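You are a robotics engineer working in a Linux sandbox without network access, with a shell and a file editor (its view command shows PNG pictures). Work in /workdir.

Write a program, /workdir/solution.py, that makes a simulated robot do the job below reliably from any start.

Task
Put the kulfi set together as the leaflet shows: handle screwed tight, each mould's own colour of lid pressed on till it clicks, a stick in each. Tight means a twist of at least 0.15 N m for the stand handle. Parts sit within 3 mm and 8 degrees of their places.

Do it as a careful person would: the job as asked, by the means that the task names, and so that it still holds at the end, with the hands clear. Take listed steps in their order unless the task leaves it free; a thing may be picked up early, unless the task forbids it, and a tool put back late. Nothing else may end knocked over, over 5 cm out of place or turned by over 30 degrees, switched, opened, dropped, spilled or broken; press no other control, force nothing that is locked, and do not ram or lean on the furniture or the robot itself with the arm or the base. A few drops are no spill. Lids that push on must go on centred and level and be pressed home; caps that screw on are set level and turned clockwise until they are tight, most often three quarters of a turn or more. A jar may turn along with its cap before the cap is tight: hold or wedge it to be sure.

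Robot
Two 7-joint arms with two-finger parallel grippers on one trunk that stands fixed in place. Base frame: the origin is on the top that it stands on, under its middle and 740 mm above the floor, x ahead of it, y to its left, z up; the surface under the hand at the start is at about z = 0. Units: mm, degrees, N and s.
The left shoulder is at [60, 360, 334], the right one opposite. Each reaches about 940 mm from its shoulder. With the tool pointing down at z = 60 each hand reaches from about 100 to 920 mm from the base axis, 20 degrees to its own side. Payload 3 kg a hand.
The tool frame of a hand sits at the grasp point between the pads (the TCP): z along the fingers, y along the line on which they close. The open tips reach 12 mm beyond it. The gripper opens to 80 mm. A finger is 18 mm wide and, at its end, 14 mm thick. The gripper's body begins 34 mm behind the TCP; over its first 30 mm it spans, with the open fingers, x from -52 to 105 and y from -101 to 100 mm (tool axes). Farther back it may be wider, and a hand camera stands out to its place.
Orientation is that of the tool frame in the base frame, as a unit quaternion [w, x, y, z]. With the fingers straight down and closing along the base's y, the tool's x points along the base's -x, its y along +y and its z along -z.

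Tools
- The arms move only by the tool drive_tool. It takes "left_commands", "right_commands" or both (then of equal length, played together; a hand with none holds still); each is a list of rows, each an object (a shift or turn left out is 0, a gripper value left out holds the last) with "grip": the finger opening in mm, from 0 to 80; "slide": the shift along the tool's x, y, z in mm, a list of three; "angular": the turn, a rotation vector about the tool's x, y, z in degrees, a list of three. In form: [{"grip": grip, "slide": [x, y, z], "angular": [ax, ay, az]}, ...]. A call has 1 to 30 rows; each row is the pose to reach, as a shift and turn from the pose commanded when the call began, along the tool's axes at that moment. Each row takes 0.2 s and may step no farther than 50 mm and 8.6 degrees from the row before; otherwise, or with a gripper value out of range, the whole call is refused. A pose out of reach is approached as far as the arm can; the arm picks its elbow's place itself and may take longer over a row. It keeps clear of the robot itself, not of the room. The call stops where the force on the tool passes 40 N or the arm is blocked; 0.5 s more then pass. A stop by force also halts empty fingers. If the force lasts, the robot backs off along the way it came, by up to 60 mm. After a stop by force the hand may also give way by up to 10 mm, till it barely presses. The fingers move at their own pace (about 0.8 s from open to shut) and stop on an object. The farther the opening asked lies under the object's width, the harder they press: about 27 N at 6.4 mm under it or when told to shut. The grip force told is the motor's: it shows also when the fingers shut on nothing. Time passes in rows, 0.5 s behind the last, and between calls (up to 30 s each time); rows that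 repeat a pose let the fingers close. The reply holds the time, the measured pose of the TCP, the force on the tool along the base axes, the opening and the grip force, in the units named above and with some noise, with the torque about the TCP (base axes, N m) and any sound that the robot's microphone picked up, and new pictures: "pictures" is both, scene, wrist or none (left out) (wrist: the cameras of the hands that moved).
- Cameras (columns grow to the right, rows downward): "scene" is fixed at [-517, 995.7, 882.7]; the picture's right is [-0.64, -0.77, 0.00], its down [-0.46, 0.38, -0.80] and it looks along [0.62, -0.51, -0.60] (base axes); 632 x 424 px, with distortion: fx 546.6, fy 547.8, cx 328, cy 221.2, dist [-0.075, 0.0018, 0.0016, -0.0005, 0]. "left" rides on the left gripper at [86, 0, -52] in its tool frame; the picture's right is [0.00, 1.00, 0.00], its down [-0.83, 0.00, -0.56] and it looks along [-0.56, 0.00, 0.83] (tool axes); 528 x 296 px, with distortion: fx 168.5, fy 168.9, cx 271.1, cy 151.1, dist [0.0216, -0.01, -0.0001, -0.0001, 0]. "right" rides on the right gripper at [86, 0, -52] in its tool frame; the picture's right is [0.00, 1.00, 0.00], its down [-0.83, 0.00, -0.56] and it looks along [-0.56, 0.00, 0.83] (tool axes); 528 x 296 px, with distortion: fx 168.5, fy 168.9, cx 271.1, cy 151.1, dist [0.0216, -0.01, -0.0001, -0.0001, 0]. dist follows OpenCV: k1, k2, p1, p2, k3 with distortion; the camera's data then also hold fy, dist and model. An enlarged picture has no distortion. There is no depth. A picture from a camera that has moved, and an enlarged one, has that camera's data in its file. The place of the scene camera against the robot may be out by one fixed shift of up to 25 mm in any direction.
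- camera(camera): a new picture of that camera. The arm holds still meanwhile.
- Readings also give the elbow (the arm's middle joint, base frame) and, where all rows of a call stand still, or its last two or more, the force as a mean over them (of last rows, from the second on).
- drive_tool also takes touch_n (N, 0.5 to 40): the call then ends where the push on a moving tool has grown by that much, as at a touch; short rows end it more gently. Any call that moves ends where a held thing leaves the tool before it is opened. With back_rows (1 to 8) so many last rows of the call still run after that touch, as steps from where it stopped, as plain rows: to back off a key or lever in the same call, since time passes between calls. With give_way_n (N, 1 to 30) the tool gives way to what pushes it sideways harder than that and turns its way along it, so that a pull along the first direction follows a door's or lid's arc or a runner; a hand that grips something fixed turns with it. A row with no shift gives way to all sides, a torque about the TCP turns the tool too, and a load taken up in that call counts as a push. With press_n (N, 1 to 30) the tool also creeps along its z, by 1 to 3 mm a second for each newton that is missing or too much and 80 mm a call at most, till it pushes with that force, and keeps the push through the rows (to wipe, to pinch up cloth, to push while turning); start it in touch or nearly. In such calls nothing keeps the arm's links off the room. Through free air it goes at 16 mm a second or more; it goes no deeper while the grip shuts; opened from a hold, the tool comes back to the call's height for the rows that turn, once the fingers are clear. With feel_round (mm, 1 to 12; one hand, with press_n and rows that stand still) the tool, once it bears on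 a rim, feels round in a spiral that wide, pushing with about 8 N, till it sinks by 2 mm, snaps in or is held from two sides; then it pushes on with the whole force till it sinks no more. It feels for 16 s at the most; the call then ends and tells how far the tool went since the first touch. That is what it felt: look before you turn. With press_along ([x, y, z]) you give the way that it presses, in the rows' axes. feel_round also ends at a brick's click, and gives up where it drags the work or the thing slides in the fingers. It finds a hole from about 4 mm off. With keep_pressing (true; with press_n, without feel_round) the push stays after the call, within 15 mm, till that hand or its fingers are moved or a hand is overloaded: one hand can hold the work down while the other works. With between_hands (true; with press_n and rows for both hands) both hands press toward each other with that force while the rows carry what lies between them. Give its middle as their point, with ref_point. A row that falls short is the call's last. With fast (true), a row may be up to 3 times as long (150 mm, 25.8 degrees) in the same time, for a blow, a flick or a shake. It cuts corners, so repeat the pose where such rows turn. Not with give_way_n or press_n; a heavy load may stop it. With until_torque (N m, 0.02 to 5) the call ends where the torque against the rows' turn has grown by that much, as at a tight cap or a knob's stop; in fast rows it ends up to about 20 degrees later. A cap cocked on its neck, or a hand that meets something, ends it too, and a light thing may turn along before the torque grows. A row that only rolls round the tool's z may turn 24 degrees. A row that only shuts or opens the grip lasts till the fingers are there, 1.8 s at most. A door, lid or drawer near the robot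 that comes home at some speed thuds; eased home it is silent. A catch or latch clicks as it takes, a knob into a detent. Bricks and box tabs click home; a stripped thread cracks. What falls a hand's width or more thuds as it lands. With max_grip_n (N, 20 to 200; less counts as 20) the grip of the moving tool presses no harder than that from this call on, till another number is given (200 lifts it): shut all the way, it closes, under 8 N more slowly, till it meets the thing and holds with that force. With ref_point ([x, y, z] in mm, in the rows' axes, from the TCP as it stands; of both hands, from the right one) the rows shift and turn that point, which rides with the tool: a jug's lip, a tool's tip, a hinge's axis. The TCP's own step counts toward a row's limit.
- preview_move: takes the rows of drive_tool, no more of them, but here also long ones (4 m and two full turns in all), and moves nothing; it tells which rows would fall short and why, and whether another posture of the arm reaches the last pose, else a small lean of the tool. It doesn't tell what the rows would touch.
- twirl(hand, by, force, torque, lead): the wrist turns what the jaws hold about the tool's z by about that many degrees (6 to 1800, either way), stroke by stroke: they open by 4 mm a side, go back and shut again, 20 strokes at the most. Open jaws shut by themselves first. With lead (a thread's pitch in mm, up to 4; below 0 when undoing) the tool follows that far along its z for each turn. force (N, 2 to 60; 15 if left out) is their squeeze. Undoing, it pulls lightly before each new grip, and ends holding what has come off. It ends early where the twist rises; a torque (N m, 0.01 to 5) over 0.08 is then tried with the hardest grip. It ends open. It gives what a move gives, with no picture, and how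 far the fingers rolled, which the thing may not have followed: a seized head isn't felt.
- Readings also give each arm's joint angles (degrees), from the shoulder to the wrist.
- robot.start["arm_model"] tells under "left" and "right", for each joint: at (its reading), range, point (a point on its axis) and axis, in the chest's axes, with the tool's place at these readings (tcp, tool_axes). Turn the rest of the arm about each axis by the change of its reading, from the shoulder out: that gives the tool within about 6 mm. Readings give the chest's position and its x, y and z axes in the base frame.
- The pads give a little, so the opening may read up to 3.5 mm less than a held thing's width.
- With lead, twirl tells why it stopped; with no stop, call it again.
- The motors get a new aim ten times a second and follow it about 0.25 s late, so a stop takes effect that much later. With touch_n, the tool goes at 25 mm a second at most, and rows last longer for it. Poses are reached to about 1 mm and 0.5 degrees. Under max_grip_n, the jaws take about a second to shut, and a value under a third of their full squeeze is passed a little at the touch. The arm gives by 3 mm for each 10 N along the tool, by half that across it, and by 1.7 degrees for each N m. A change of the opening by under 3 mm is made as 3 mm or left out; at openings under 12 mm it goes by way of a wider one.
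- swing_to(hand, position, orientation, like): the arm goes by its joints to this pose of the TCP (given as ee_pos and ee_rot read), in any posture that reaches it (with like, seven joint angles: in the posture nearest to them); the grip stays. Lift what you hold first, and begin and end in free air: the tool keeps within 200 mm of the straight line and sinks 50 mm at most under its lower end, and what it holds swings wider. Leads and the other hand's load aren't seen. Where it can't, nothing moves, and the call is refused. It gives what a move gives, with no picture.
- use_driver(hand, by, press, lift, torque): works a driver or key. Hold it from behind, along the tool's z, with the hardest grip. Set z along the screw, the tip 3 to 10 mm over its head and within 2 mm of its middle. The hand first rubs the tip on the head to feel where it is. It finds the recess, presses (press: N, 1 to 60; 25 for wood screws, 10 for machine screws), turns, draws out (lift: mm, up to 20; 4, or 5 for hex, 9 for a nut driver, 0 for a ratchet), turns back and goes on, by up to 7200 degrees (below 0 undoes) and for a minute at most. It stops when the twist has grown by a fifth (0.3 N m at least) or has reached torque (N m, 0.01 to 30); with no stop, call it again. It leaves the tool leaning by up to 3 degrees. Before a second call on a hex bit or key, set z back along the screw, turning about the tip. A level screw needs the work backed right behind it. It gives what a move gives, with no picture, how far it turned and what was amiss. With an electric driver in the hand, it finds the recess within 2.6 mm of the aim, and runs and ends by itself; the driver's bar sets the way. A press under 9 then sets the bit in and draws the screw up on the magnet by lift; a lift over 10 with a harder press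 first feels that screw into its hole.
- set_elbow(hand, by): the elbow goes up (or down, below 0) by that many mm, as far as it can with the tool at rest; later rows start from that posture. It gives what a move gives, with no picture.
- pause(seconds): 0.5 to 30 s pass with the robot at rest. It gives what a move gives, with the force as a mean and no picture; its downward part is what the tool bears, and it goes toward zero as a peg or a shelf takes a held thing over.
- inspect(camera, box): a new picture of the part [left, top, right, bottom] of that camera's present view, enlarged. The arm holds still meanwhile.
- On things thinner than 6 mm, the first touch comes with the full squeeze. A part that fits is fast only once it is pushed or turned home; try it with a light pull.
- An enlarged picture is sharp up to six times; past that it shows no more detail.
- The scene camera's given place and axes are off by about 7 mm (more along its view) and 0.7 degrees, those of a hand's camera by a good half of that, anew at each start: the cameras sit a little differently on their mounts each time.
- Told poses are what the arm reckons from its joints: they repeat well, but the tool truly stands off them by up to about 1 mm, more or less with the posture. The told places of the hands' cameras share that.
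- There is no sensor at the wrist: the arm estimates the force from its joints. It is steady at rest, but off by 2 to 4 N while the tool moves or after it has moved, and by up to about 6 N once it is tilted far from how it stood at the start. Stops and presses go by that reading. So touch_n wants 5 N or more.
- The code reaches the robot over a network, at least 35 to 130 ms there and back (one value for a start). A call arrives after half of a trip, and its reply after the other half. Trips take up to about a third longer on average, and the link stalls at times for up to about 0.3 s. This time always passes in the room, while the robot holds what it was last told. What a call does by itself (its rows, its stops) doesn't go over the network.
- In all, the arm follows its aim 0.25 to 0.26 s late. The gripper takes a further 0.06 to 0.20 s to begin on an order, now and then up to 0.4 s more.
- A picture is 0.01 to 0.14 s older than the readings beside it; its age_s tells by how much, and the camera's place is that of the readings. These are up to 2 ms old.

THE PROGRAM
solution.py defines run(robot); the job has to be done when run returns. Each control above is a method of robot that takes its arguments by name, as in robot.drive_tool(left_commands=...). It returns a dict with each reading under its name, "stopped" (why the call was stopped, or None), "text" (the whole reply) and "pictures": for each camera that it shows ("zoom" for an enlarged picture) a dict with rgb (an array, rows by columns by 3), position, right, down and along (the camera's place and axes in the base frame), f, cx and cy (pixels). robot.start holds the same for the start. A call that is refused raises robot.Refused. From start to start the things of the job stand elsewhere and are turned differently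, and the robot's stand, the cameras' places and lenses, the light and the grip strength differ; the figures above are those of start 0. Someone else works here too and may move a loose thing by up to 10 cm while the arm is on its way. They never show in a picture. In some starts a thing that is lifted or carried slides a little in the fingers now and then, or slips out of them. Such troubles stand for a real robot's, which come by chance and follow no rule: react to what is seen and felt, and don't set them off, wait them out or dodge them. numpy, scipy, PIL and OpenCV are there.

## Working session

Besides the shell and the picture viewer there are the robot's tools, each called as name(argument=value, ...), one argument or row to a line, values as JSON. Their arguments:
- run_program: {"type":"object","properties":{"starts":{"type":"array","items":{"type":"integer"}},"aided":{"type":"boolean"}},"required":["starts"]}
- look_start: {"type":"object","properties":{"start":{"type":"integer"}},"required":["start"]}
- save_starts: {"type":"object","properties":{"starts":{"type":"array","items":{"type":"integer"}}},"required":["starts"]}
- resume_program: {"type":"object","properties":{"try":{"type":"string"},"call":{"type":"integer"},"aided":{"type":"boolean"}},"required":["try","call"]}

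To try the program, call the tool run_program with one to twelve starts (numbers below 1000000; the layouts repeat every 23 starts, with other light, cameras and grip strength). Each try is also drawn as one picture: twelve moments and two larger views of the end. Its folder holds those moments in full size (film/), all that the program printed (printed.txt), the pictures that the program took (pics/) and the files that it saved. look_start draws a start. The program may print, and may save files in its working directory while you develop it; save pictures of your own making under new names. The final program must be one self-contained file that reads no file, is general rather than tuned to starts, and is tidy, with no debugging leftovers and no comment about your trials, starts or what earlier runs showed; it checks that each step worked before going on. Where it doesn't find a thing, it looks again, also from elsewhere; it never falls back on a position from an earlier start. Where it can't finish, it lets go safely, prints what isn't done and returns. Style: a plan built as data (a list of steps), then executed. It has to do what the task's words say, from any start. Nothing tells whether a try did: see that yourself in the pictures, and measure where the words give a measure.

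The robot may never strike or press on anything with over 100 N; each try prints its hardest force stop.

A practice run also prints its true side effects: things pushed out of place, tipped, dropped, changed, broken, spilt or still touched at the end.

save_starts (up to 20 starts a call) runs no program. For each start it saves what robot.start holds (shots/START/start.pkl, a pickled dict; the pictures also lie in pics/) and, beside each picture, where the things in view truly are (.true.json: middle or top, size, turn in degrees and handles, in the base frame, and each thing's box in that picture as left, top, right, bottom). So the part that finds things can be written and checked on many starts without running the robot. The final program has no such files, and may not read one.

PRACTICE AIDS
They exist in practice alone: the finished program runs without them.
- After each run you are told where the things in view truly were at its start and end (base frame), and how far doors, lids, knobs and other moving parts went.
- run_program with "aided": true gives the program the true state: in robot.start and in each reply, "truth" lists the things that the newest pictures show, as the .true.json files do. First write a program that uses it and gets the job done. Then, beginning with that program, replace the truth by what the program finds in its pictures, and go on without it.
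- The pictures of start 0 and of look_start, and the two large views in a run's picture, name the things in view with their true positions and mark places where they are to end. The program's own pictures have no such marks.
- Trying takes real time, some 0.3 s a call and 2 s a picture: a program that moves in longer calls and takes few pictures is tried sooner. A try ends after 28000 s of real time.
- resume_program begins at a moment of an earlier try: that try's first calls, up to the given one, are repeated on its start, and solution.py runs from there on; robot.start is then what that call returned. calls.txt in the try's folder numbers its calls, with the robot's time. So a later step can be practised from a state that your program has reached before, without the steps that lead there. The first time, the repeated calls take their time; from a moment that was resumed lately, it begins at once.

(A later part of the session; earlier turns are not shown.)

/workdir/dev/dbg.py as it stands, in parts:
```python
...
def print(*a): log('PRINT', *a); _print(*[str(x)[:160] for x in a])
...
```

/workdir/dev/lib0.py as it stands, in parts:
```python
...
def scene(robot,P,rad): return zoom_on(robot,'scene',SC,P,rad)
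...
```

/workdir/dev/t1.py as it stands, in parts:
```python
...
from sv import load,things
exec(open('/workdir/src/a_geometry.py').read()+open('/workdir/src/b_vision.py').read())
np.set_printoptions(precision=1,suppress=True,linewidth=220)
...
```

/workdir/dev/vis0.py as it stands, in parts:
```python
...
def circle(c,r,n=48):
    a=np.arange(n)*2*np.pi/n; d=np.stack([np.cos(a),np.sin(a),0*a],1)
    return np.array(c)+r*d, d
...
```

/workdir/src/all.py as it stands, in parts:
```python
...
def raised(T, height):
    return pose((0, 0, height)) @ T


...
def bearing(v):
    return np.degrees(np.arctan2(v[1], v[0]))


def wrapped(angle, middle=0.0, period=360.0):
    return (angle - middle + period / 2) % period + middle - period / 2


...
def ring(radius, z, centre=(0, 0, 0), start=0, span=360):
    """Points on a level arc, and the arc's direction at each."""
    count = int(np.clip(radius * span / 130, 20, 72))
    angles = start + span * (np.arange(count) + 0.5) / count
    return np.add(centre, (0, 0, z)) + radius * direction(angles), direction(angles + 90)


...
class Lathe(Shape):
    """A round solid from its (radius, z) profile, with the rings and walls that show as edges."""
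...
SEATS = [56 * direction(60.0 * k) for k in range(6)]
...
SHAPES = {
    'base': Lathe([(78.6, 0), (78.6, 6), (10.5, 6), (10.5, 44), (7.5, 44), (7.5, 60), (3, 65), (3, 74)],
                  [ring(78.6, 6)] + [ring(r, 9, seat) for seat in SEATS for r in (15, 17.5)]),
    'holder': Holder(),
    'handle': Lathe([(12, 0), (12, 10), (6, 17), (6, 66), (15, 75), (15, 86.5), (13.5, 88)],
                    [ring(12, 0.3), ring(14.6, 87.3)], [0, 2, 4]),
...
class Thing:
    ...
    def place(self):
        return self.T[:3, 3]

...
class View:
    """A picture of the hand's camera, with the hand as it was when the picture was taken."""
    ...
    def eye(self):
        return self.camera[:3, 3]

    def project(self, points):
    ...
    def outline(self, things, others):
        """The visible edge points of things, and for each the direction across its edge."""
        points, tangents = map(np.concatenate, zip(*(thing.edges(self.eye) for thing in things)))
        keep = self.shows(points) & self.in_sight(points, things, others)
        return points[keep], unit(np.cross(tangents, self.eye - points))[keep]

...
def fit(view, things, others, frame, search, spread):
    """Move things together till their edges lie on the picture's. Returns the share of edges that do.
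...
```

```bash
cd /workdir && cut -c1-210 runs/017_start19/log.txt | head -130
```

```text
0 STEP #0 lift the right arm out of the way cpu 0
5 STEP #2 find the parts cpu 0
9   go [ 70 340 320   0   0  35] q=[ -5 -25 -59 132 -13  98  17] off=[ 0.1  0.  -0.5]
12   go [ 30 400 320   0   0  15] q=[ 15 -21 -42 135 -12  77  12] off=[ 0.4 -0.4 -0.2]
14   go [  5 340 320   0   0  38] q=[ 29 -12 -33 131  -4  98   6] off=[-0.6 -0.3 -0.3]
17   go [-40 400 320   0   0  15] q=[ 51 -16 -10 135  -3  76   2] off=[-0.  -0.2  0.1]
19   go [-62 340 320   0   0  35] q=[ 60 -12   2 132   0  95   0] off=[ 0.1  0.6 -0.4]
22   go [-62 340 320 -70   0  20] q=[ 72 -31  -1 150 -19  72 -53] off=[-0.3  0.4  0. ]
22   take_stock missing [] l-(585,261) bw(141,-102) bw(228,210) lp(195,42) ly(357,-123) lp(261,-177) my(306,603) mp(273,357) ly(264,-111) lg(303,-18) lg(405,-42) mg(384,393) my(153,516) hw(456,126) mg(291,519) 
22 STEP #20 calibrate the camera cpu 2
29   go [-31 393 230   0   0   0] q=[ 44 -18 -15 154  -6  43   5] off=[-0.5  0.4 -0.2]
29   fit0 #23 holder q=0.93 d=[ 2.3 -0.3 -1.3] [ 0.2 -0.2  1.2] | err [ 1.7  1.5 -1.3] tilt 0 yaw 0.2
34   go [-32 451 142  62   0   0] q=[ 38   4  -5 147   0  29  62] off=[ 0.5 -0.1 -0.4]
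34   fit1 #26 holder q=0.97 d=[-0.7  3.1 -1.5] [ 0.3 -0.1 -0. ] | err [-1.1  3.  -1.5] tilt 0 yaw 0.2
38   go [-30 500 136   0   0  25] q=[ 34  22  -4 117   2  66  -1] off=[ 0.2 -0.3  0.1]
38   fit2 #29 holder q=0.95 d=[ 0.  -2.5 -1.8] [ 0.2 -0.2 -0.1] | err [ 0.8  1.6 -1.8] tilt 0 yaw 0.2
42   go [-28 456 142 -77   0   0] q=[ 26   4   2 146   0  29 -77] off=[ 0.  -0.3  0.1]
42   fit3 #32 holder q=0.95 d=[-3.1 -2.6 -1.3] [-0.  -0.1  0. ] | err [ 0.8 -2.5 -1.3] tilt 0 yaw 0.2
45   go [ -29  476  142 -141    0    0] q=[  21    8    8  142   -2   31 -140] off=[ 0.3 -0.3 -0.5]
45   fit4 #35 holder q=0.95 d=[-2.6  2.2 -1.1] [-0.1  0.1  0. ] | err [-2.5 -3.1 -1.1] tilt 0 yaw 0.2
45   take_stock missing [] l-(588,261) bw(141,-108) bw(225,207) lp(192,42) mp(273,354) ly(357,-126) lp(261,-180) my(306,600) ly(261,-111) lg(303,-21) lg(405,-42) mp(426,519) mg(384,393) my(153,513) hw(456,123) 
45 STEP #35 seat the holder on the base cpu 6
53   go [-43 251 112   0   0  15] q=[ 28 -15  17 173   8  37  -6] off=[ 0.3  0.  -0. ]
53   fit5 #38 base q=0.32 d=[ 4.   2.6 -0. ] [  0.   -0.  -19.5] | err [-0.   0.6 -0. ] tilt 0 yaw -1.5
58   go [-31 462  20  -5   0  25] q=[ 20  24  11 126  -7  56   1] off=[-0.1 -0.4  0.3]
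58   fit6 #41 holder q=0.97 d=[ 1.3  2.7 -0.1] [0.  0.  1.3] | err [-1.3 -0.2 -0.1] tilt 0 yaw 0.3
63   take_hold holder at [454.7 125.8  -0.1] gap 25.2
68   settle
68   go [-42 227  64  -5   0  25] q=[ 27 -15  18 170   4  49  -7] off=[-0.3  0.2 -0.4]
68   fit7 #49 holder q=0.87 d=[-0.  -0.4  0.4] [-0.1  0.2  1.9] | err [-0.5 -0.9  0.2] tilt 0 yaw -0.5
77   #52 stop stopped in row 23 (left hand): the force on the tool changed by as much as was asked; the  [] z 64.0 F [0.0, -1.0, 1.1] gap 25.2
77   lower 0.3
82   go [-42 252 156   0   0  15] q=[ 28 -26  16 172  10  49  -7] off=[ 0.4 -0.   0.3]
82   fit8 #57 holder q=0.85 d=[-0.6 -0.4  0.1] [0.  0.  0.1] | err [-1.2 -0.1  0.1] tilt 0 yaw -0.3
82 STEP #57 slide the stand into easy reach cpu 9
82   work_spot [366. 126.   0.] [] leaflet 204
87   go [-42 227  64  -6   0  25] q=[ 27 -16  18 170   4  50  -8] off=[-0.2 -0.  -0.3]
87   fit9 #60 holder q=0.85 d=[-0.2  0.   0.2] [0. 0. 0.] | err [-1.4 -0.2  0.3] tilt 0 yaw -0.3
91   take_hold holder at [228.6 208.8  44.3] gap 25.2
100   go [-37 381 159   0   0   0] q=[ 22 -10  17 160   5  30  -4] off=[-0.3  0.5  0.5]
100   fit10 #69 holder q=0.89 d=[ 0.6 -0.9 -0.2] [-0.   0.   0.9] | err [-0.9 -0.3  0.1] tilt 0 yaw -0.4
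100 STEP #69 start the handle on its stud cpu 12
105   settle
105   go [ 19 146  82  -7   0  45] q=[ -9 -17  -8 171  -5  71   0] off=[-0.1 -0.1 -0.3]
105   fit11 #73 handle q=0.52 d=[2.1 1.1 0.2] [ 0. -0. -0.] | err [-0.9 -0.9  0.2] tilt 0
110   take_hold handle at [200.1 409.1   0.2] gap 28.6
118   go [ -4 397  82  -8   0  45] q=[  3  23   3 123  -5  79  -2] off=[ 0.4  0.1 -0.2]
118   fit12 #80 handle q=0.76 d=[ 0.1 -0.4  1.5] [0.1 0.5 0. ] | err [-1.7  0.1  0.8] tilt 1
122   #82 stop stopped in row 9 (left hand): the force on the tool changed by as much as was asked; the c [] z 81.8 F [0.6, -1.4, 1.2] gap 28.4
122   lower 1.5
133   go [ -4 397  82  -8   0   0] q=[  1  -4   3 157   0  27  -8] off=[-0.   0.1  0.5]
133   fit13 #87 handle q=0.52 d=[-1.3 -0.   0.4] [0. 0. 0.] | err [-2.8 -0.5  0.4] tilt 0
137   take_hold handle at [455.2 333.5   0.4] gap 28.4
143   go [-38 385 152  49   0   0] q=[ 14 -17  25 157  11  39  41] off=[-0.4  0.2 -0.1]
143   fit14 #94 handle q=0.68 d=[-0.1 -0.5 -0.1] [ 0.1  0.1 -0. ] | err [-1.6 -0.3 -0.2] tilt 1
143   fit15 #94 holder q=0.69 d=[-0.   0.   0.1] [-0.  0. -0.] | err [-0.9 -0.3  0.2] tilt 0 yaw -0.4
148   #97 stop stopped in row 9 (left hand): the force on the tool changed by as much as was asked; the c [] z 152.5 F [-0.1, 0.4, -1.5] gap 28.4
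148   lower 0.3
159   turn_handle twist 0.05 turned 209
159 STEP #102 screw the handle tight cpu 21
168   go [-38 385 152  68   0   0] q=[  0 -17  41 157  18  37  55] off=[-0.6 -0.1  0.5]
168   fit16 #106 holder q=0.76 d=[ 0.2 -2.9  0.1] [-0.   0.  -2.3] | err [-0.8 -0.1  0.3] tilt 0 yaw 0.3
182   turn_handle twist 0.08 turned 437
190   go [-38 383 151  68   0   0] q=[-15 -22  57 157  30  40  46] off=[0.3 0.2 0.5]
190   fit17 #117 holder q=0.76 d=[ 0.6 -1.6 -0. ] [-0.   0.   0.3] | err [-1.3  0.1  0.2] tilt 0 yaw -0.5
207   turn_handle twist 0.05 turned 665
216   settle
216   go [-38 382 150  68   0   0] q=[-25 -31  69 156  42  45  37] off=[ 0.2  0.  -0.4]
216   fit18 #129 holder q=0.75 d=[ 0.3 -1.   0.3] [ 0.   0.  -1.6] | err [-1.2 -0.4  0.5] tilt 0 yaw -0.1
232   turn_handle twist -0.04 turned 893
240   go [-38 382 150  68   0   0] q=[-31 -41  75 154  53  53  30] off=[-0.1  0.1 -0.3]
240   fit19 #140 holder q=0.76 d=[ 0.7 -1.2  0. ] [0.  0.  0.5] | err [-1.3 -0.3  0.5] tilt 0 yaw 0.4
256   turn_handle twist -0.08 turned 1121
264   go [-38 382 149  68   0   0] q=[-34 -50  78 154  61  60  25] off=[-0.2  0.4 -0.4]
264   fit20 #151 holder q=0.76 d=[ 0.4 -0.9  0.1] [ 0.   0.  -0.9] | err [-0.1 -0.8  0.6] tilt 0 yaw -0.5
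278   turn_handle twist 0.10 turned 1350
286   go [-39 381 149  68   0   0] q=[-36 -57  80 153  65  65  23] off=[-0.2 -0.3  0.1]
286   fit21 #162 holder q=0.75 d=[ 1.5 -0.3  0. ] [ 0.   0.  -0.4] | err [-1.2 -0.3  0.6] tilt 0 yaw 0.2
295   #166 stop stopped in row 16 (left hand): the torque grew by the amount asked; the commanded pose is  [] z 148.5 F [-0.4, -0.6, 0.6] gap 28.4
297   turn_handle twist 0.03 turned 1466
303   settle
303   go [-39 382 149  68   0   0] q=[-38 -64  80 152  69  71  20] off=[ 0.2  0.5 -0.1]
303   fit22 #172 holder q=0.76 d=[1.  1.  0.1] [0.  0.  0.1] | err [-1.1 -0.2  0.7] tilt 0 yaw 0.3
309   #176 stop stopped in row 3 (left hand): the torque grew by the amount asked; the commanded pose is n [] z 148.5 F [-0.7, 1.6, 1.6] gap 28.6
311   turn_handle twist 0.09 turned 1467
314   settle
314   go [-39 383 149  68   0   0] q=[-38 -64  80 152  69  72  20] off=[-0.4  0.5 -0.5]
314   fit23 #182 holder q=0.75 d=[ 0.4  0.6 -0.1] [ 0.  -0.   0.8] | err [-0.5 -0.5  0.6] tilt 0 yaw 0.1
320   #186 stop stopped in row 2 (left hand): the torque grew by the amount asked; the commanded pose is n [] z 148.6 F [-1.5, -0.8, 1.1] gap 28.6
322   turn_handle twist 0.08 turned 1468
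324   go [-39 384 149  68   0   0] q=[-38 -63  80 152  69  71  20] off=[ 0.1  0.4 -0.1]
324   fit24 #191 holder q=0.74 d=[ 0.5  0.6 -0. ] [-0.   0.   0.8] | err [-0.9 -0.9  0.6] tilt 0 yaw -0.2
330   #195 stop stopped in row 3 (left hand): the torque grew by the amount asked; the commanded pose is n [] z 148.7 F [-1.3, -0.2, 1.3] gap 28.6
332   turn_handle twist 0.15 turned 1476
334   go [-39 385 149  68   0   0] q=[-38 -63  80 152  69  70  20] off=[-0.2  0.4 -0.2]
334   fit25 #200 holder q=0.76 d=[ 1.2  2.  -0.1] [ 0.  -0.  -4.8] | err [-0.7 -0.8  0.6] tilt 0 yaw 0.1
340   #204 stop stopped in row 3 (left hand): the torque grew by the amount asked; the commanded pose is n [] z 148.0 F [-0.3, 1.4, 0.4] gap 28.6
342   turn_handle twist 0.17 turned 1481
345   settle
345   go [-39 387 149  68   0   0] q=[-39 -63  81 151  68  71  21] off=[-0.2  0.4  0.3]
345   fit26 #210 holder q=0.77 d=[ 0.8  0.8 -0. ] [ 0.  -0.   1.6] | err [-0.9 -0.5  0.5] tilt 0 yaw -0.3
351   #214 stop stopped in row 3 (left hand): the torque grew by the amount asked; the commanded pose is n [] z 147.7 F [-1.3, -0.3, 1.6] gap 28.6
353   turn_handle twist 0.05 turned 1487
355   go [-39 388 149  68   0   0] q=[-39 -62  81 152  69  70  21] off=[-0.1  0.1 -0.1]
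355   fit27 #219 holder q=0.76 d=[1.  1.  0.3] [0.  0.  1.7] | err [-0.8 -0.5  0.8] tilt 0 yaw 0.4
362   #223 stop stopped in row 4 (left hand): the torque grew by the amount asked; the commanded pose is n [] z 147.9 F [-0.9, -0.3, 1.2] gap 28.6
364   turn_handle twist 0.08 turned 1501
367   settle
367   go [-39 390 149  68   0   0] q=[-39 -63  81 151  69  71  21] off=[ 0.4  0.1 -0.6]
367   fit28 #229 holder q=0.78 d=[ 1.7  0.5 -0.1] [ 0.  -0.  -7.8] | err [-1.1 -0.1  0.7] tilt 0 yaw -0.4
373   #233 stop stopped in row 2 (left hand): the torque grew by the amount asked; the commanded pose is n [] z 148.6 F [-2.6, 1.0, 1.5] gap 28.6
375   turn_handle twist -0.19 turned 1502
377   go [-39 391 149  68   0   0] q=[-39 -63  81 151  69  70  21] off=[ 0.2 -0.5  0.5]
377   fit29 #238 holder q=0.76 d=[ 0.3  0.4 -0.1] [ 0.   0.  -0.1] | err [-0.7 -0.4  0.6] tilt 0 yaw -0.5
384   #242 stop stopped in row 3 (left hand): the torque grew by the amount asked; the commanded pose is n [] z 148.1 F [-0.3, -0.1, 2.0] gap 28.6
386   turn_handle twist -0.05 turned 1512
386 PRINT screw the handle tight: the handle does not get tight
393   go [-62 340 320 -70   0  20] q=[ 10 -55  54 150  23  73 -91] off=[0.2 0.3 0.1]
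397   go [-62 340 320   0   0  35] q=[-23 -52  70 130  28 107 -38] off=[ 0.4  0.1 -0.4]
400   settle
400   go [-40 400 320   0   0  15] q=[-40 -51  67 132  37  90 -36] off=[ 0.4  0.3 -0.6]
403   settle
403   go [  5 340 320   0   0  38] q=[-81 -32  68 130  17 102 -24] off=[-0.  -0.5 -0.2]
406   go [ 30 400 320   0   0  15] q=[-94 -31  57 134  22  80 -21] off=[-0.6  0.1  0.2]
409   settle
409   go [ 70 340 320   0   0  35] q=[-114  -17   42  132    7   96   -9] off=[ 0.2 -0.3  0.1]
409   take_stock missing [] l-(588,261) bw(141,-108) bw(365,115) hw(365,115) hb(365,115) ly(357,-126) lp(192,39) my(306,600) ly(261,-114) mp(276,354) my(156,513) lg(303,-21) lp(261,-180) lg(405,-45) mg(384,393)
409 STEP #266 screw the handle tight cpu 27
416   go [-39 392 149  68   0   0] q=[-39 -63  81 151  68  71  21] off=[-0.4  0.1 -0. ]
416   fit30 #269 holder q=0.75 d=[1.9 1.6 0. ] [ 0.  -0.  -7.1] | err [-1.1 -0.3  0.6] tilt 0 yaw 0.4
```

```bash
cd /workdir && cut -c1-210 runs/017_start1/log.txt | grep -v ' go ' | head -40; echo; cut -c1-210 runs/017_start5/log.txt | sed -n 20,75p
```

```text
0 STEP #0 lift the right arm out of the way cpu 0
5 STEP #2 find the parts cpu 0
13   settle
23   take_stock missing [] l-(576,222) bw(138,51) bw(234,318) ly(333,-90) hw(453,426) my(267,777) ly(255,30) lg(357,162) lp(240,-69) mg(381,678) my(174,624) lp(267,108) mp(318,510) lg(420,81) mg(249,495) mp(276
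23 STEP #21 calibrate the camera cpu 2
31   fit0 #24 holder q=0.96 d=[ 0.  -2.7 -1.6] [0.  0.1 1. ] | err [-0.6 -5.4 -1.6] tilt 0 yaw -0.0
35   fit1 #27 holder q=0.97 d=[ 5.2  0.7 -1.2] [-0.1  0.   0. ] | err [ 3.5 -2.1 -1.2] tilt 0 yaw -0.0
39   fit2 #30 holder q=0.98 d=[-5.6  0.4 -0.8] [0.  0.1 0. ] | err [-1.5 -4.7 -0.8] tilt 0 yaw -0.0
43   fit3 #33 holder q=0.97 d=[-1.8  5.1 -1.2] [ 0.  -0.   0.1] | err [-5.7 -1.3 -1.2] tilt 0 yaw 0.0
46   fit4 #36 holder q=0.97 d=[ 3.9  3.6 -1.2] [-0.1 -0.2 -0. ] | err [-4.2  3.8 -1.2] tilt 0 yaw 0.0
46   take_stock missing [] l-(582,225) bw(141,51) bw(234,321) ly(339,-87) lp(249,-69) lp(273,111) ly(261,30) lg(360,165) my(261,786) hw(453,432) mp(318,513) lg(423,87) my(171,627) mg(381,687) mp(273,585) mg(249
46 STEP #36 seat the holder on the base cpu 6
54   fit5 #39 base q=0.28 d=[3.8 2.5 0.1] [-0.  0. -4.] | err [0.8 1.5 0.1] tilt 0 yaw 0.0
54 PRINT seat the holder on the base: the stand is not where it was
74   take_stock missing [] l-(582,225) bw(141,51) bw(234,321) ly(339,-87) lp(273,111) ly(261,30) my(261,786) lp(249,-69) lg(360,165) hw(453,432) lg(423,84) mp(318,513) my(171,627) mg(381,687) mp(273,585) mg(249
74 STEP #58 seat the holder on the base cpu 8
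80   fit6 #61 base q=0.29 d=[3.8 2.6 0.2] [-0.   0.  -3.9] | err [0.8 1.6 0.2] tilt 0 yaw 0.1
80 PRINT seat the holder on the base: the stand is not where it was
96   settle
99   settle
102   take_stock missing [] l-(582,225) bw(141,51) bw(234,321) ly(339,-87) lp(249,-69) lp(273,111) ly(261,30) my(261,786) lg(360,165) lg(423,84) hw(453,432) mp(318,513) my(171,627) mg(381,687) mp(273,585) mg(24
102 STEP #82 seat the holder on the base cpu 10
108   fit7 #85 base q=0.27 d=[3.8 2.5 0. ] [-0.  0. -4.] | err [0.8 1.5 0. ] tilt 0 yaw 0.0
108 PRINT seat the holder on the base: the stand is not where it was
128   take_stock missing [] l-(582,225) bw(141,51) bw(234,321) ly(339,-87) lp(273,111) ly(261,30) lp(249,-69) lg(360,165) mp(318,513) my(261,786) hw(453,432) lg(423,87) my(171,627) mg(381,687) mp(273,585) mg(24
128 STEP #104 seat the holder on the base cpu 12
135   fit8 #107 base q=0.27 d=[ 4.1  2.6 -0. ] [-0.  0. -4.] | err [ 1.1  1.6 -0. ] tilt 0 yaw 0.0
135 PRINT seat the holder on the base: the stand is not where it was
140 PRINT Not done: seat the holder on the base; slide the stand into easy reach; start the handle on its stud; screw the handle tight; stand a pink mould in seat 1; stand a green mould in seat 2; stand a yello

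46   go [ -14  413  142 -142    0    0] q=[ -13   -2   27  154    1   28 -143] off=[-0.  -0.1  0. ]
46   fit4 #36 holder q=0.97 d=[ 0.6  2.9 -0.3] [0.4 0.3 0. ] | err [-1.6  0.3 -0.3] tilt 0 yaw 0.4
46   take_stock missing [] l-(585,300) bw(177,54) bw(237,357) ly(351,-42) ly(282,33) lp(261,-87) my(264,639) lp(276,135) lg(393,105) hw(444,252) my(378,747) mp(315,522) lg(429,21) mg(222,774) mg(435,534) mp(390
46 STEP #36 seat the holder on the base cpu 6
54   go [ -1 230 103   0   0  30] q=[-45 -10  49 166  10  51  -7] off=[0.2 0.1 0.4]
54   fit5 #39 base q=0.46 d=[0.9 1.5 0.5] [ -0.    0.  -12.2] | err [ 0.9 -0.5  0.5] tilt 0 yaw -0.2
59   go [-16 399  20  -8   0  35] q=[-30  31  46 129 -26  68  14] off=[-0.   0.  -0.5]
59   fit6 #42 holder q=0.98 d=[0.6 0.3 0.6] [-0.   0.  -2.1] | err [ 1.3 -0.4  0.6] tilt 0 yaw -0.1
63   take_hold holder at [444.3 252.6   0.6] gap 29.1
68   settle
68   go [  0 178  65  -9   0  35] q=[-38 -21  48 172  14  59 -17] off=[ 2.2 -0.2  0.7]
68   fit7 #50 holder q=0.88 d=[ 0.2  0.2 -1. ] [ 0.1 -0.1 -4.3] | err [ 1.  -0.7  0.9] tilt 1 yaw -0.6
75   #53 stop stopped in row 13 (left hand): the force on the tool changed by as much as was asked; the  [] z 80.8 F [-1.8, 0.0, 0.2] gap 27.5
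75   lower 15.2
76   fit8 #55 holder q=0.11 d=[-4.1  0.  -3.2] [ 0.1  4.6 -4.8] | err [-4.2  0.8 -2. ] tilt 9 yaw 6.1
83   #58 stop stopped in row 15 (left hand): the force on the tool changed by as much as was asked; the  [] z 80.0 F [-0.8, 0.7, -0.4] gap 27.5
83   lower 14.4
84   fit9 #60 holder q=0.15 d=[-3.5  0.2 -2.2] [ 0.1  5.1 -6.2] | err [-4.5  0.2 -1.6] tilt 11 yaw 5.7
91   #63 stop stopped in row 14 (left hand): the force on the tool changed by as much as was asked; the  [] z 80.5 F [-0.9, -1.6, -0.8] gap 26.9
91   lower 14.9
92   fit10 #65 holder q=0.15 d=[ 2.8 -0.   5.6] [ 0.1 -2.1 -3.3] | err [ 3.9 -0.5  6.3] tilt 13 yaw 10.5
98   #68 stop stopped in row 14 (left hand): the force on the tool changed by as much as was asked; the  [] z 81.2 F [-0.5, -1.5, -0.3] gap 25.3
98   lower 15.6
99   fit11 #70 holder q=0.09 d=[0.9 0.  1. ] [-0.  -0.1  3.5] | err [0.9 0.5 1.8] tilt 11 yaw 24.3
106   #73 stop stopped in row 14 (left hand): the force on the tool changed by as much as was asked; the  [] z 81.3 F [-1.2, 0.0, 1.2] gap 25.3
106   lower 15.7
107 PRINT seat the holder on the base: the holder does not go into its place
114   go [-62 340 320 -70   0  20] q=[ 22 -44  45 150  10  70 -80] off=[-0.4 -0.2 -0.4]
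118   go [-62 340 320   0   0  35] q=[-10 -32  65 131  17  99 -23] off=[ 0.3 -0.1 -0.7]
121   settle
121   go [-40 400 320   0   0  15] q=[-21 -29  55 134  20  80 -19] off=[-0.2  0.5 -0.1]
124   go [  5 340 320   0   0  38] q=[-46 -13  39 130   5  98  -6] off=[ 0.1  0.1 -0.3]
126   go [ 30 400 320   0   0  15] q=[-58 -18  26 135   7  76  -6] off=[0.2 0.1 0.3]
128   go [ 70 340 320   0   0  35] q=[-78 -13   7 132   1  95  -1] off=[-0.4 -0.2  0. ]
128   take_stock missing [('mould', 'pink')] l-(585,300) bw(177,54) bw(238,359) lg(429,21) ly(351,-48) mg(222,774) mg(435,534) my(261,639) ly(282,30) lp(258,-96) my(378,750) lp(306,522) lg(393,105) mp(279,-3) h
132   go [ 85 330 300   0   0  35] q=[-84 -13  -1 136   0  92   0] off=[ 0.  -0.2  0.2]
135   go [ 50 480 320   0   0  15] q=[-66  -2  16 120   1  77   0] off=[-0.2 -0.4 -0.4]
138   go [ 40 290 300   0   0  45] q=[-63 -14  22 137   3 100  -4] off=[ 0.3 -0.1 -0.1]
143   settle
143   go [  0 460 360   0   0  15] q=[-43 -10  41 120   6  82  -5] off=[-0.5 -0.1 -0.4]
146   go [-25 290 300   0   0  45] q=[-29 -21  51 137   8 101 -13] off=[-0.2 -0.1 -0.3]
150   go [-45 500 340 -30   0  20] q=[-16   6  67 112 -13  84 -20] off=[ 0.2 -0.4  0.2]
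150   take_stock missing [] l-(585,300) bw(177,54) bw(238,359) mp(390,666) ly(351,-45) my(264,639) mg(435,534) lp(273,132) ly(282,30) mp(312,522) mg(222,774) my(378,750) lg(429,21) lp(261,-84) lg(393,105) hb(99
150 STEP #113 seat the holder on the base cpu 15
161   go [ 90 395  21 -23   0  35] q=[-87  24   1 132 -13  58  -8] off=[ 0.1 -0.1 -0.1]
161   fit12 #117 holder q=0.07 d=[-0.7  0.1 -1.3] [ 0.  -0.4  3.6] | err [ 0.6 -1.3  3.4] tilt 11 yaw 25.5
165   #119 stop stopped in row 8 (left hand): the force on the tool changed by as much as was asked; the c [] z 24.7 F [-0.6, -0.8, -0.4] gap 25.3
165   lower 3.6
174   settle
174   go [ -1 231 103   0   0  30] q=[-38  -8  41 166   7  51  -6] off=[-0.   0.1 -0.4]
174   fit13 #125 base q=0.27 d=[-1.4  1.4  0.2] [-0.   0.  -3.4] | err [1.9 2.2 0.7] tilt 0 yaw -0.5
174 PRINT seat the holder on the base: the stand is not where it was
182   go [-62 340 320 -70   0  20] q=[ 24 -43  44 151   9  69 -79] off=[ 0.2 -0.2 -0.1]
185   go [-62 340 320   0   0  35] q=[ -7 -30  62 132  16  98 -21] off=[0.5 0.  0.2]
187   go [-40 400 320   0   0  15] q=[-20 -28  54 134  20  79 -18] off=[ 0.2 -0.4  0.5]
190   go [  5 340 320   0   0  38] q=[-47 -14  40 130   5  98  -7] off=[-0.1  0.7  0.3]
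```

```bash
cd /workdir && cat > dev/sf.py <<'EOF'
"""sf.py out run:k[,k..] ...  -> overlay of fits (before: red, after: green)"""
import sys, pickle, glob, numpy as np, cv2
sys.path.insert(0, '/workdir/src')
from all import *
def load(run):
    return pickle.load(open(glob.glob(f'/workdir/runs/{run}/debug.pkl')[0], 'rb'))
def mkview(f):
    v = View(f['picture'], np.eye(4), np.eye(4), f['gap']); v.camera, v.hand = f['camera'], f['hand']; return v
def draw(f, sc=1.0, Ts=None, dots=True):
    v = mkview(f); im = cv2.resize(np.ascontiguousarray(f['picture']['rgb'][..., ::-1]), None, fx=sc, fy=sc, interpolation=cv2.INTER_CUBIC)
    others = [Thing(k, T) for k, T in f['others']]
    for col, TT in (((0, 0, 255), [t[1] for t in f['things']]), ((0, 160, 0), Ts or f['after'])) if dots else ():
        th = [Thing(t[0], T, t[2]) for t, T in zip(f['things'], TT)]
        p, n = v.outline(th, others)
        for u in v.project(p): cv2.circle(im, tuple(((u + .5) * sc * 16 - 8).round().astype(int)), 16 if col[1] else 8, col, -1, cv2.LINE_AA, 4)
    return im
def montage(ims, cols):
    h = max(i.shape[0] for i in ims); w = max(i.shape[1] for i in ims); M = np.zeros((-(-len(ims) // cols) * h, min(cols, len(ims)) * w, 3), np.uint8)
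    for k, i in enumerate(ims): M[k // cols * h:k // cols * h + i.shape[0], k % cols * w:k % cols * w + i.shape[1]] = i
    return M
if __name__ == '__main__':
    ims = []; cols = int(sys.argv[2]); size = int(sys.argv[3])
    for a in sys.argv[4:]:
        run, ks = a.split(':'); D = load(run)
        for k in ks.split(','):
            f = D['fits'][int(k.rstrip('n'))]; im = draw(f, size / max(f['picture']['rgb'].shape[:2]), dots=not k.endswith('n'))
            cv2.putText(im, f"{run}:{k} q={f['q']:.2f}", (3, 14), 0, 0.45, (0, 0, 0), 1); ims.append(im)
    cv2.imwrite(sys.argv[1], montage(ims, cols))
EOF
python3 dev/sf.py v/a.png 2 760 017_start1:5n,5 017_start19:5n 017_start5:5n; sed -n 166,166p runs/017_start19/calls.txt | cut -c1-900; ls runs/017_start19; grep -v ' go ' runs/017_start3/log.txt | sed -n 12,30p | cut -c1-200
```

```text
166 295.1 s drive_tool
calls.txt
debug.pkl
film
film.png
log.txt
pics
printed.txt
solution.py
46   take_stock missing [] l-(576,381) bw(177,48) bw(222,330) ly(312,135) lp(273,-87) ly(453,-42) mp(180,474) lp(282,201) hw(432,312) my(186,648) my(306,642) lg(375,111) lg(258,24) mg(198,735) mg(393,
46 STEP #37 seat the holder on the base cpu 6
54   fit5 #40 base q=0.57 d=[2.3 2.6 0.6] [-0.   0.  21.6] | err [0.3 0.6 0.6] tilt 0 yaw -0.4
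58   fit6 #43 holder q=0.98 d=[ 1.  -0.7  0.2] [0.  0.  2.2] | err [1.2 1.1 0.2] tilt 0 yaw 0.2
63   take_hold holder at [433.2 312.1   0.2] gap 28.9
72   fit7 #50 holder q=0.93 d=[0.5 0.4 0.4] [-0.1  0.3 -0. ] | err [-0.5  1.9  0.5] tilt 0 yaw -0.1
77   #52 stop stopped in row 11 (left hand): the force on the tool changed by as much as was asked; the  [] z 20.3 F [0.5, -0.6, 0.8] gap 28.9
77   lower 0.6
83   fit8 #57 holder q=0.98 d=[ 0.7 -0.3  0.5] [ 0.   0.  -0.2] | err [-0.1  2.   0.5] tilt 0 yaw -0.2
87   take_hold holder at [-12.1 757.    0.5] gap 26.5
92   settle
92   fit9 #65 holder q=0.91 d=[-0.7  0.4 -0. ] [-0.   0.3  0.3] | err [-0.7  1.7  0.3] tilt 0 yaw 0.1
96   #67 stop stopped in row 10 (left hand): the force on the tool changed by as much as was asked; the  [] z 20.4 F [-1.0, -0.8, -0.7] gap 26.5
96   lower 0.6
101   fit10 #72 holder q=0.98 d=[ 0.4 -0.4  0.5] [0.  0.  0.4] | err [-0.   1.8  0.5] tilt 0 yaw 0.5
106   take_hold holder at [-12.  756.8   0.5] gap 26.5
107 PRINT seat the holder on the base: the holder cannot be brought to its place
125   take_stock missing [('handle', 'black'), ('mould', 'pink'), ('mould', 'green')] l-(576,381) bw(177,48) bw(224,333) lp(273,-90) my(186,648) ly(450,-42) lg(258,24) lp(282,201) mg(195,738) ly(147,6
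130   settle
```

View /workdir/v/a.png

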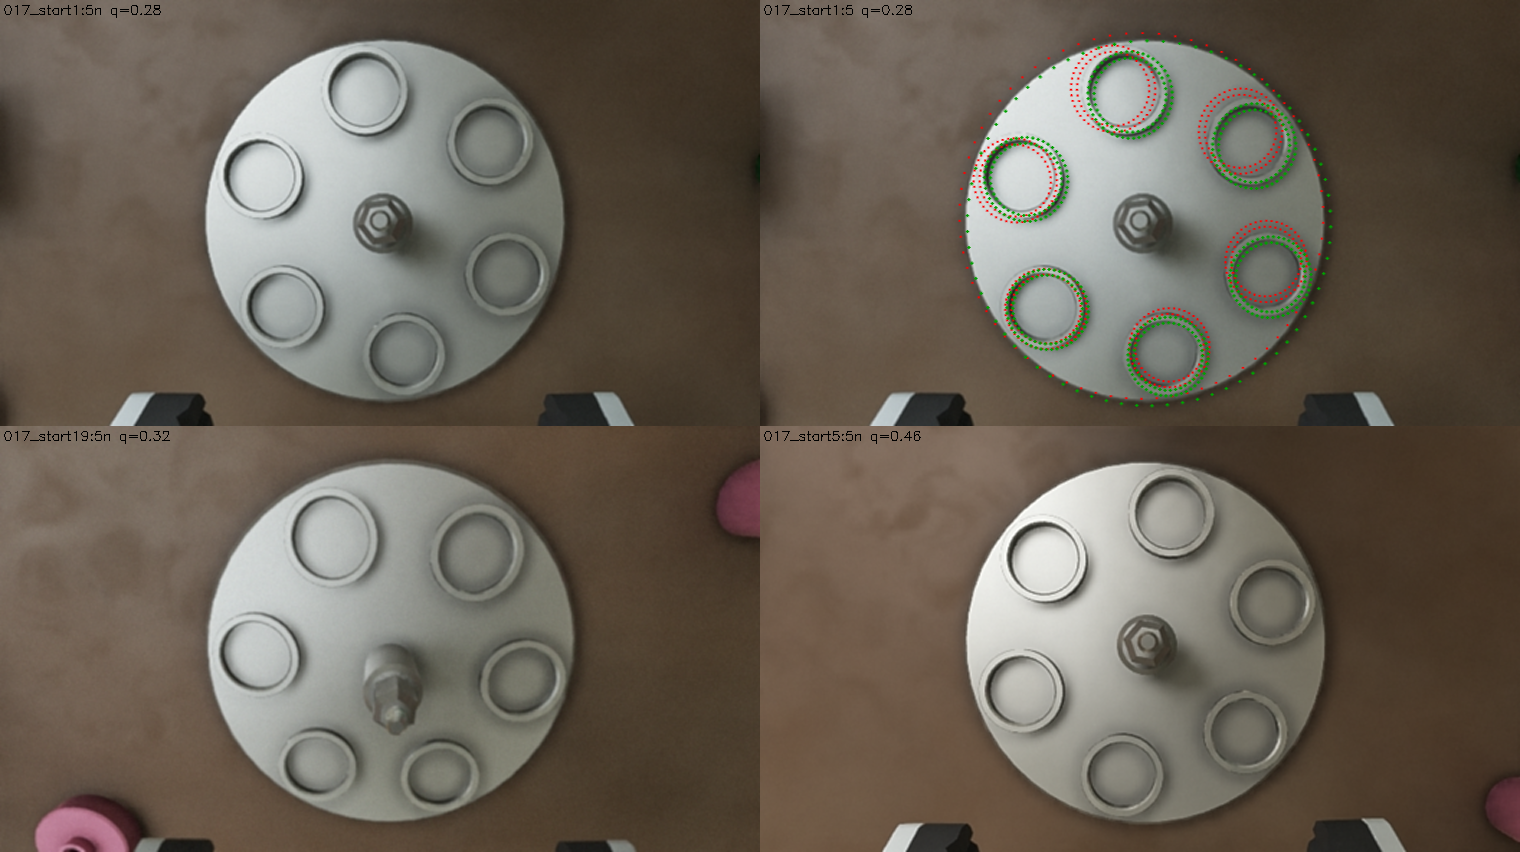

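```bash
cd /workdir && cat > dev/b1.py <<'EOF'
import sys; sys.path.insert(0,'/workdir/dev')
from sf import *
import all as A
np.set_printoptions(precision=2,suppress=True,linewidth=200)
F=[load(r)['fits'][5] for r in ('017_start1','017_start19','017_start5','017_start3')]
def q(R,zp,r1,r2,zr,which):
    rings=([ring(R,zp)] if 'p' in which else [])+([ring(r1,zr,s) for s in SEATS] if 'i' in which else [])+([ring(r2,zr,s) for s in SEATS] if 'o' in which else [])
    SHAPES['base']=Lathe([(R,0),(R,zp),(10.5,zp),(10.5,44),(7.5,44),(7.5,60),(3,65),(3,74)],rings)
    out=[];P=[]
    for f in F:
        th=Thing('base',f['after'][0]); v=mkview(f)
        out.append(fit(v,[th],[],raised(th.T,5),(3,3,0,0,0,2*('i' in which or 'o' in which)),(8,8,0.01,.01,.01,3))); P.append(np.r_[th.place[:2],wrapped(bearing(th.T[:3,0]),0,60)])
    return np.array(out),np.array(P)
for zp in (4,6):
  for R in (76,76.5,77,77.5,78): print('R',R,zp,q(R,zp,0,0,0,'p')[0])
for zr in (8,9,10,11):
  print(zr,'i',[(r,q(77,6,r,0,zr,'i')[0].mean().round(2)) for r in (13.5,14,14.5,15,15.5)], 'o',[(r,q(77,6,0,r,zr,'o')[0].mean().round(2)) for r in (16.5,17,17.5,18,18.5)])
EOF
python3 dev/b1.py | sed 's/np.float64//g'; python3 - <<'EOF'
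import json,glob
for t in json.load(open(glob.glob('/workdir/shots/1/pics/*scene.true.json')[0])):
    if isinstance(t,dict) and t['name'] in('kulfi stand base','mould holder','stand handle'): print(t)
EOF
```

```text
R 76 4 [0.29 0.27 0.29 0.35]
R 76.5 4 [0.3  0.37 0.32 0.34]
R 77 4 [0.31 0.33 0.36 0.4 ]
R 77.5 4 [0.4  0.43 0.41 0.6 ]
R 78 4 [0.9  0.94 0.96 0.96]
R 76 6 [0.28 0.35 0.32 0.38]
R 76.5 6 [0.38 0.4  0.4  0.48]
R 77 6 [0.56 0.69 0.86 0.98]
R 77.5 6 [0.96 0.75 0.83 0.44]
R 78 6 [0.36 0.41 0.37 0.32]
8 i [(13.5, (0.29)), (14, (0.39)), (14.5, (0.45)), (15, (0.53)), (15.5, (0.46))] o [(16.5, (0.3)), (17, (0.35)), (17.5, (0.34)), (18, (0.3)), (18.5, (0.23))]
9 i [(13.5, (0.31)), (14, (0.35)), (14.5, (0.51)), (15, (0.68)), (15.5, (0.37))] o [(16.5, (0.35)), (17, (0.33)), (17.5, (0.28)), (18, (0.32)), (18.5, (0.26))]
10 i [(13.5, (0.37)), (14, (0.36)), (14.5, (0.53)), (15, (0.74)), (15.5, (0.35))] o [(16.5, (0.44)), (17, (0.38)), (17.5, (0.3)), (18, (0.37)), (18.5, (0.27))]
11 i [(13.5, (0.33)), (14, (0.38)), (14.5, (0.71)), (15, (0.75)), (15.5, (0.39))] o [(16.5, (0.42)), (17, (0.41)), (17.5, (0.32)), (18, (0.37)), (18.5, (0.28))]
```

```bash
cd /workdir && cat >> dev/b1.py <<'EOF'
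print('----')
for R,zp in ((78,4),(77.7,5),(77.3,6),(78.3,3)): print(R,zp,*q(R,zp,0,0,0,'p'),sep='\n')
for zr in (10,11,12,13):
  print(zr,'i',[(r,q(78,4,r,0,zr,'i')[0].mean().round(2)) for r in (14.4,14.6,14.8,15)], 'o',[(r,q(78,4,0,r,zr,'o')[0].mean().round(2)) for r in (16.4,16.8,17.2,17.6,18)])
print(*q(78,4,14.8,0,11,'ip'),sep='\n')
EOF
sed -i '/^for zp in (4,6)/,/^  print(zr.*16.5,17/d' dev/b1.py; python3 dev/b1.py | sed 's/np.float64//g'; cat runs/017_start1/log.txt | grep fit5;  grep -h fit5 runs/017_start{19,5,3}/log.txt | cut -c1-150
```

```text
----
78
4
[0.9  0.94 0.96 0.96]
[[236.02 322.04  -3.95]
 [228.55 208.22 -19.52]
 [237.81 358.65 -12.16]
 [224.3  332.78  21.56]]
77.7
5
[0.94 0.95 0.98 0.65]
[[236.07 322.07  -3.95]
 [228.4  208.37 -19.52]
 [237.85 358.65 -12.16]
 [224.43 332.82  21.56]]
77.3
6
[0.94 0.95 0.98 0.6 ]
[[236.1  322.07  -3.95]
 [228.2  208.52 -19.52]
 [237.87 358.64 -12.16]
 [224.47 332.8   21.56]]
78.3
3
[0.62 0.75 0.94 0.98]
[[235.86 321.87  -3.95]
 [228.62 207.96 -19.52]
 [237.78 358.64 -12.16]
 [224.26 332.8   21.56]]
10 i [(14.4, (0.47)), (14.6, (0.63)), (14.8, (0.67)), (15, (0.74))] o [(16.4, (0.45)), (16.8, (0.34)), (17.2, (0.41)), (17.6, (0.34)), (18, (0.37))]
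11 i [(14.4, (0.7)), (14.6, (0.66)), (14.8, (0.58)), (15, (0.75))] o [(16.4, (0.49)), (16.8, (0.33)), (17.2, (0.55)), (17.6, (0.33)), (18, (0.37))]
12 i [(14.4, (0.53)), (14.6, (0.47)), (14.8, (0.42)), (15, (0.61))] o [(16.4, (0.43)), (16.8, (0.35)), (17.2, (0.54)), (17.6, (0.3)), (18, (0.32))]
13 i [(14.4, (0.37)), (14.6, (0.36)), (14.8, (0.37)), (15, (0.35))] o [(16.4, (0.36)), (16.8, (0.31)), (17.2, (0.32)), (17.6, (0.28)), (18, (0.28))]
[0.64 0.54 0.68 0.6 ]
[[235.95 321.86  -3.8 ]
 [228.1  208.58 -18.37]
 [237.85 358.57 -12.21]
 [224.34 332.65  21.56]]
54   fit5 #39 base q=0.28 d=[3.8 2.5 0.1] [-0.  0. -4.] | err [0.8 1.5 0.1] tilt 0 yaw 0.0
53   fit5 #38 base q=0.32 d=[ 4.   2.6 -0. ] [  0.   -0.  -19.5] | err [-0.   0.6 -0. ] tilt 0 yaw -1.5
54   fit5 #39 base q=0.46 d=[0.9 1.5 0.5] [ -0.    0.  -12.2] | err [ 0.9 -0.5  0.5] tilt 0 yaw -0.2
54   fit5 #40 base q=0.57 d=[2.3 2.6 0.6] [-0.   0.  21.6] | err [0.3 0.6 0.6] tilt 0 yaw -0.4
```

```bash
cd /workdir && ls shots/1 shots/1/pics; python3 - <<'EOF'
import json,glob,numpy as np
for s in range(23):
    T={}
    for f in glob.glob(f'/workdir/shots/{s}/**/*.true.json',recursive=True):
        J=json.load(open(f)); J=J if isinstance(J,list) else [v for v in J.values() if isinstance(v,list)][0]
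        for t in J:
            c=t.get('centre') or t.get('middle'); T[(t['name'],round(c[0]),round(c[1]))]=t
    if s==0: print(list(T.values())[0])
    g=lambda n:[np.array(k[1:]) for k in T if k[0]==n]
    b=g('kulfi stand base');h=g('mould holder')
    if not b: print(s,'nobase');continue
    b=b[0]; r=np.linalg.norm(b-(60,360))
    d=sorted((int(np.linalg.norm(np.array(k[1:])-b)),k[0].split()[-1]) for k in T if k[0] not in('kulfi stand base',))
    print(s,b,int(r),h and h[0],h and int(np.linalg.norm(h[0]-(60,360))),d[:4])
EOF
```

```text
shots/1:
pics
start.pkl

shots/1/pics:
000_left.json
000_left.png
000_left.true.json
000_right.json
000_right.png
000_right.true.json
000_scene.json
000_scene.png
000_scene.true.json
{'name': 'kulfi stand base', 'centre': [261.0, 387.0, 37.0], 'size': [158.0, 158.0, 74.0], 'yaw': -85.0, 'tilt': 0, 'foot_top_z': [0.0, 74.0], 'box': [104, -15, 220, 58]}
0 [261 387] 202 [452 387] 392 [(158, 'mould'), (173, 'handle'), (174, 'lid'), (190, 'mould')]
1 [237 322] 181 [455 429] 400 [(177, 'mould'), (201, 'lid'), (204, 'stick'), (206, 'mould')]
2 [288 269] 245 [426 115] 440 [(138, 'lid'), (200, 'mould'), (206, 'holder'), (225, 'mould')]
3 [224 332] 166 [432 311] 375 [(145, 'lid'), (150, 'mould'), (202, 'stick'), (209, 'holder')]
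4 [238 339] 179 [438 338] 378 [(164, 'lid'), (176, 'mould'), (188, 'mould'), (200, 'holder')]
5 [237 359] 177 [443 253] 397 [(182, 'mould'), (228, 'lid'), (231, 'holder'), (232, 'stick')]
6 [233 279] 191 [459 285] 405 [(189, 'mould'), (193, 'mould'), (198, 'lid'), (226, 'holder')]
7 [229 226] 215 [423 321] 365 [(135, 'mould'), (189, 'lid'), (215, 'stick'), (216, 'holder')]
8 [228 145] 272 [429 165] 417 [(190, 'lid'), (199, 'mould'), (201, 'holder'), (226, 'mould')]
9 [233 271] 194 [451 235] 410 [(184, 'lid'), (192, 'stick'), (220, 'holder'), (225, 'stick')]
10 [280 317] 224 [351  70] 410 [(173, 'lid'), (177, 'mould'), (247, 'mould'), (247, 'mould')]
11 [356 348] 296 [459 152] 449 [(186, 'lid'), (190, 'mould'), (221, 'holder'), (234, 'mould')]
12 [263 397] 206 [456 383] 396 [(149, 'mould'), (156, 'lid'), (169, 'mould'), (193, 'holder')]
13 [252 170] 270 [464 162] 449 [(142, 'mould'), (174, 'lid'), (207, 'mould'), (212, 'holder')]
14 [251 143] 289 [460 160] 447 [(163, 'lid'), (209, 'handle'), (209, 'holder'), (237, 'mould')]
15 [248 185] 256 [448 136] 448 [(175, 'lid'), (205, 'holder'), (219, 'lid'), (244, 'mould')]
16 [220 337] 161 [434 390] 375 [(162, 'lid'), (220, 'holder'), (226, 'mould'), (244, 'mould')]
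17 [253 158] 279 [454 127] 457 [(193, 'stick'), (199, 'lid'), (203, 'holder'), (204, 'mould')]
18 [259 328] 201 [471 421] 415 [(177, 'mould'), (183, 'lid'), (231, 'holder'), (259, 'handle')]
19 [229 209] 226 [456 126] 459 [(153, 'mould'), (171, 'lid'), (202, 'handle'), (241, 'holder')]
20 [253 318] 197 [461 360] 401 [(187, 'lid'), (200, 'lid'), (212, 'holder'), (236, 'stick')]
21 [262 204] 255 [460 270] 410 [(138, 'lid'), (192, 'lid'), (194, 'lid'), (208, 'holder')]
22 [246 252] 215 [446 260] 398 [(182, 'lid'), (188, 'stick'), (200, 'holder'), (222, 'stick')]
```

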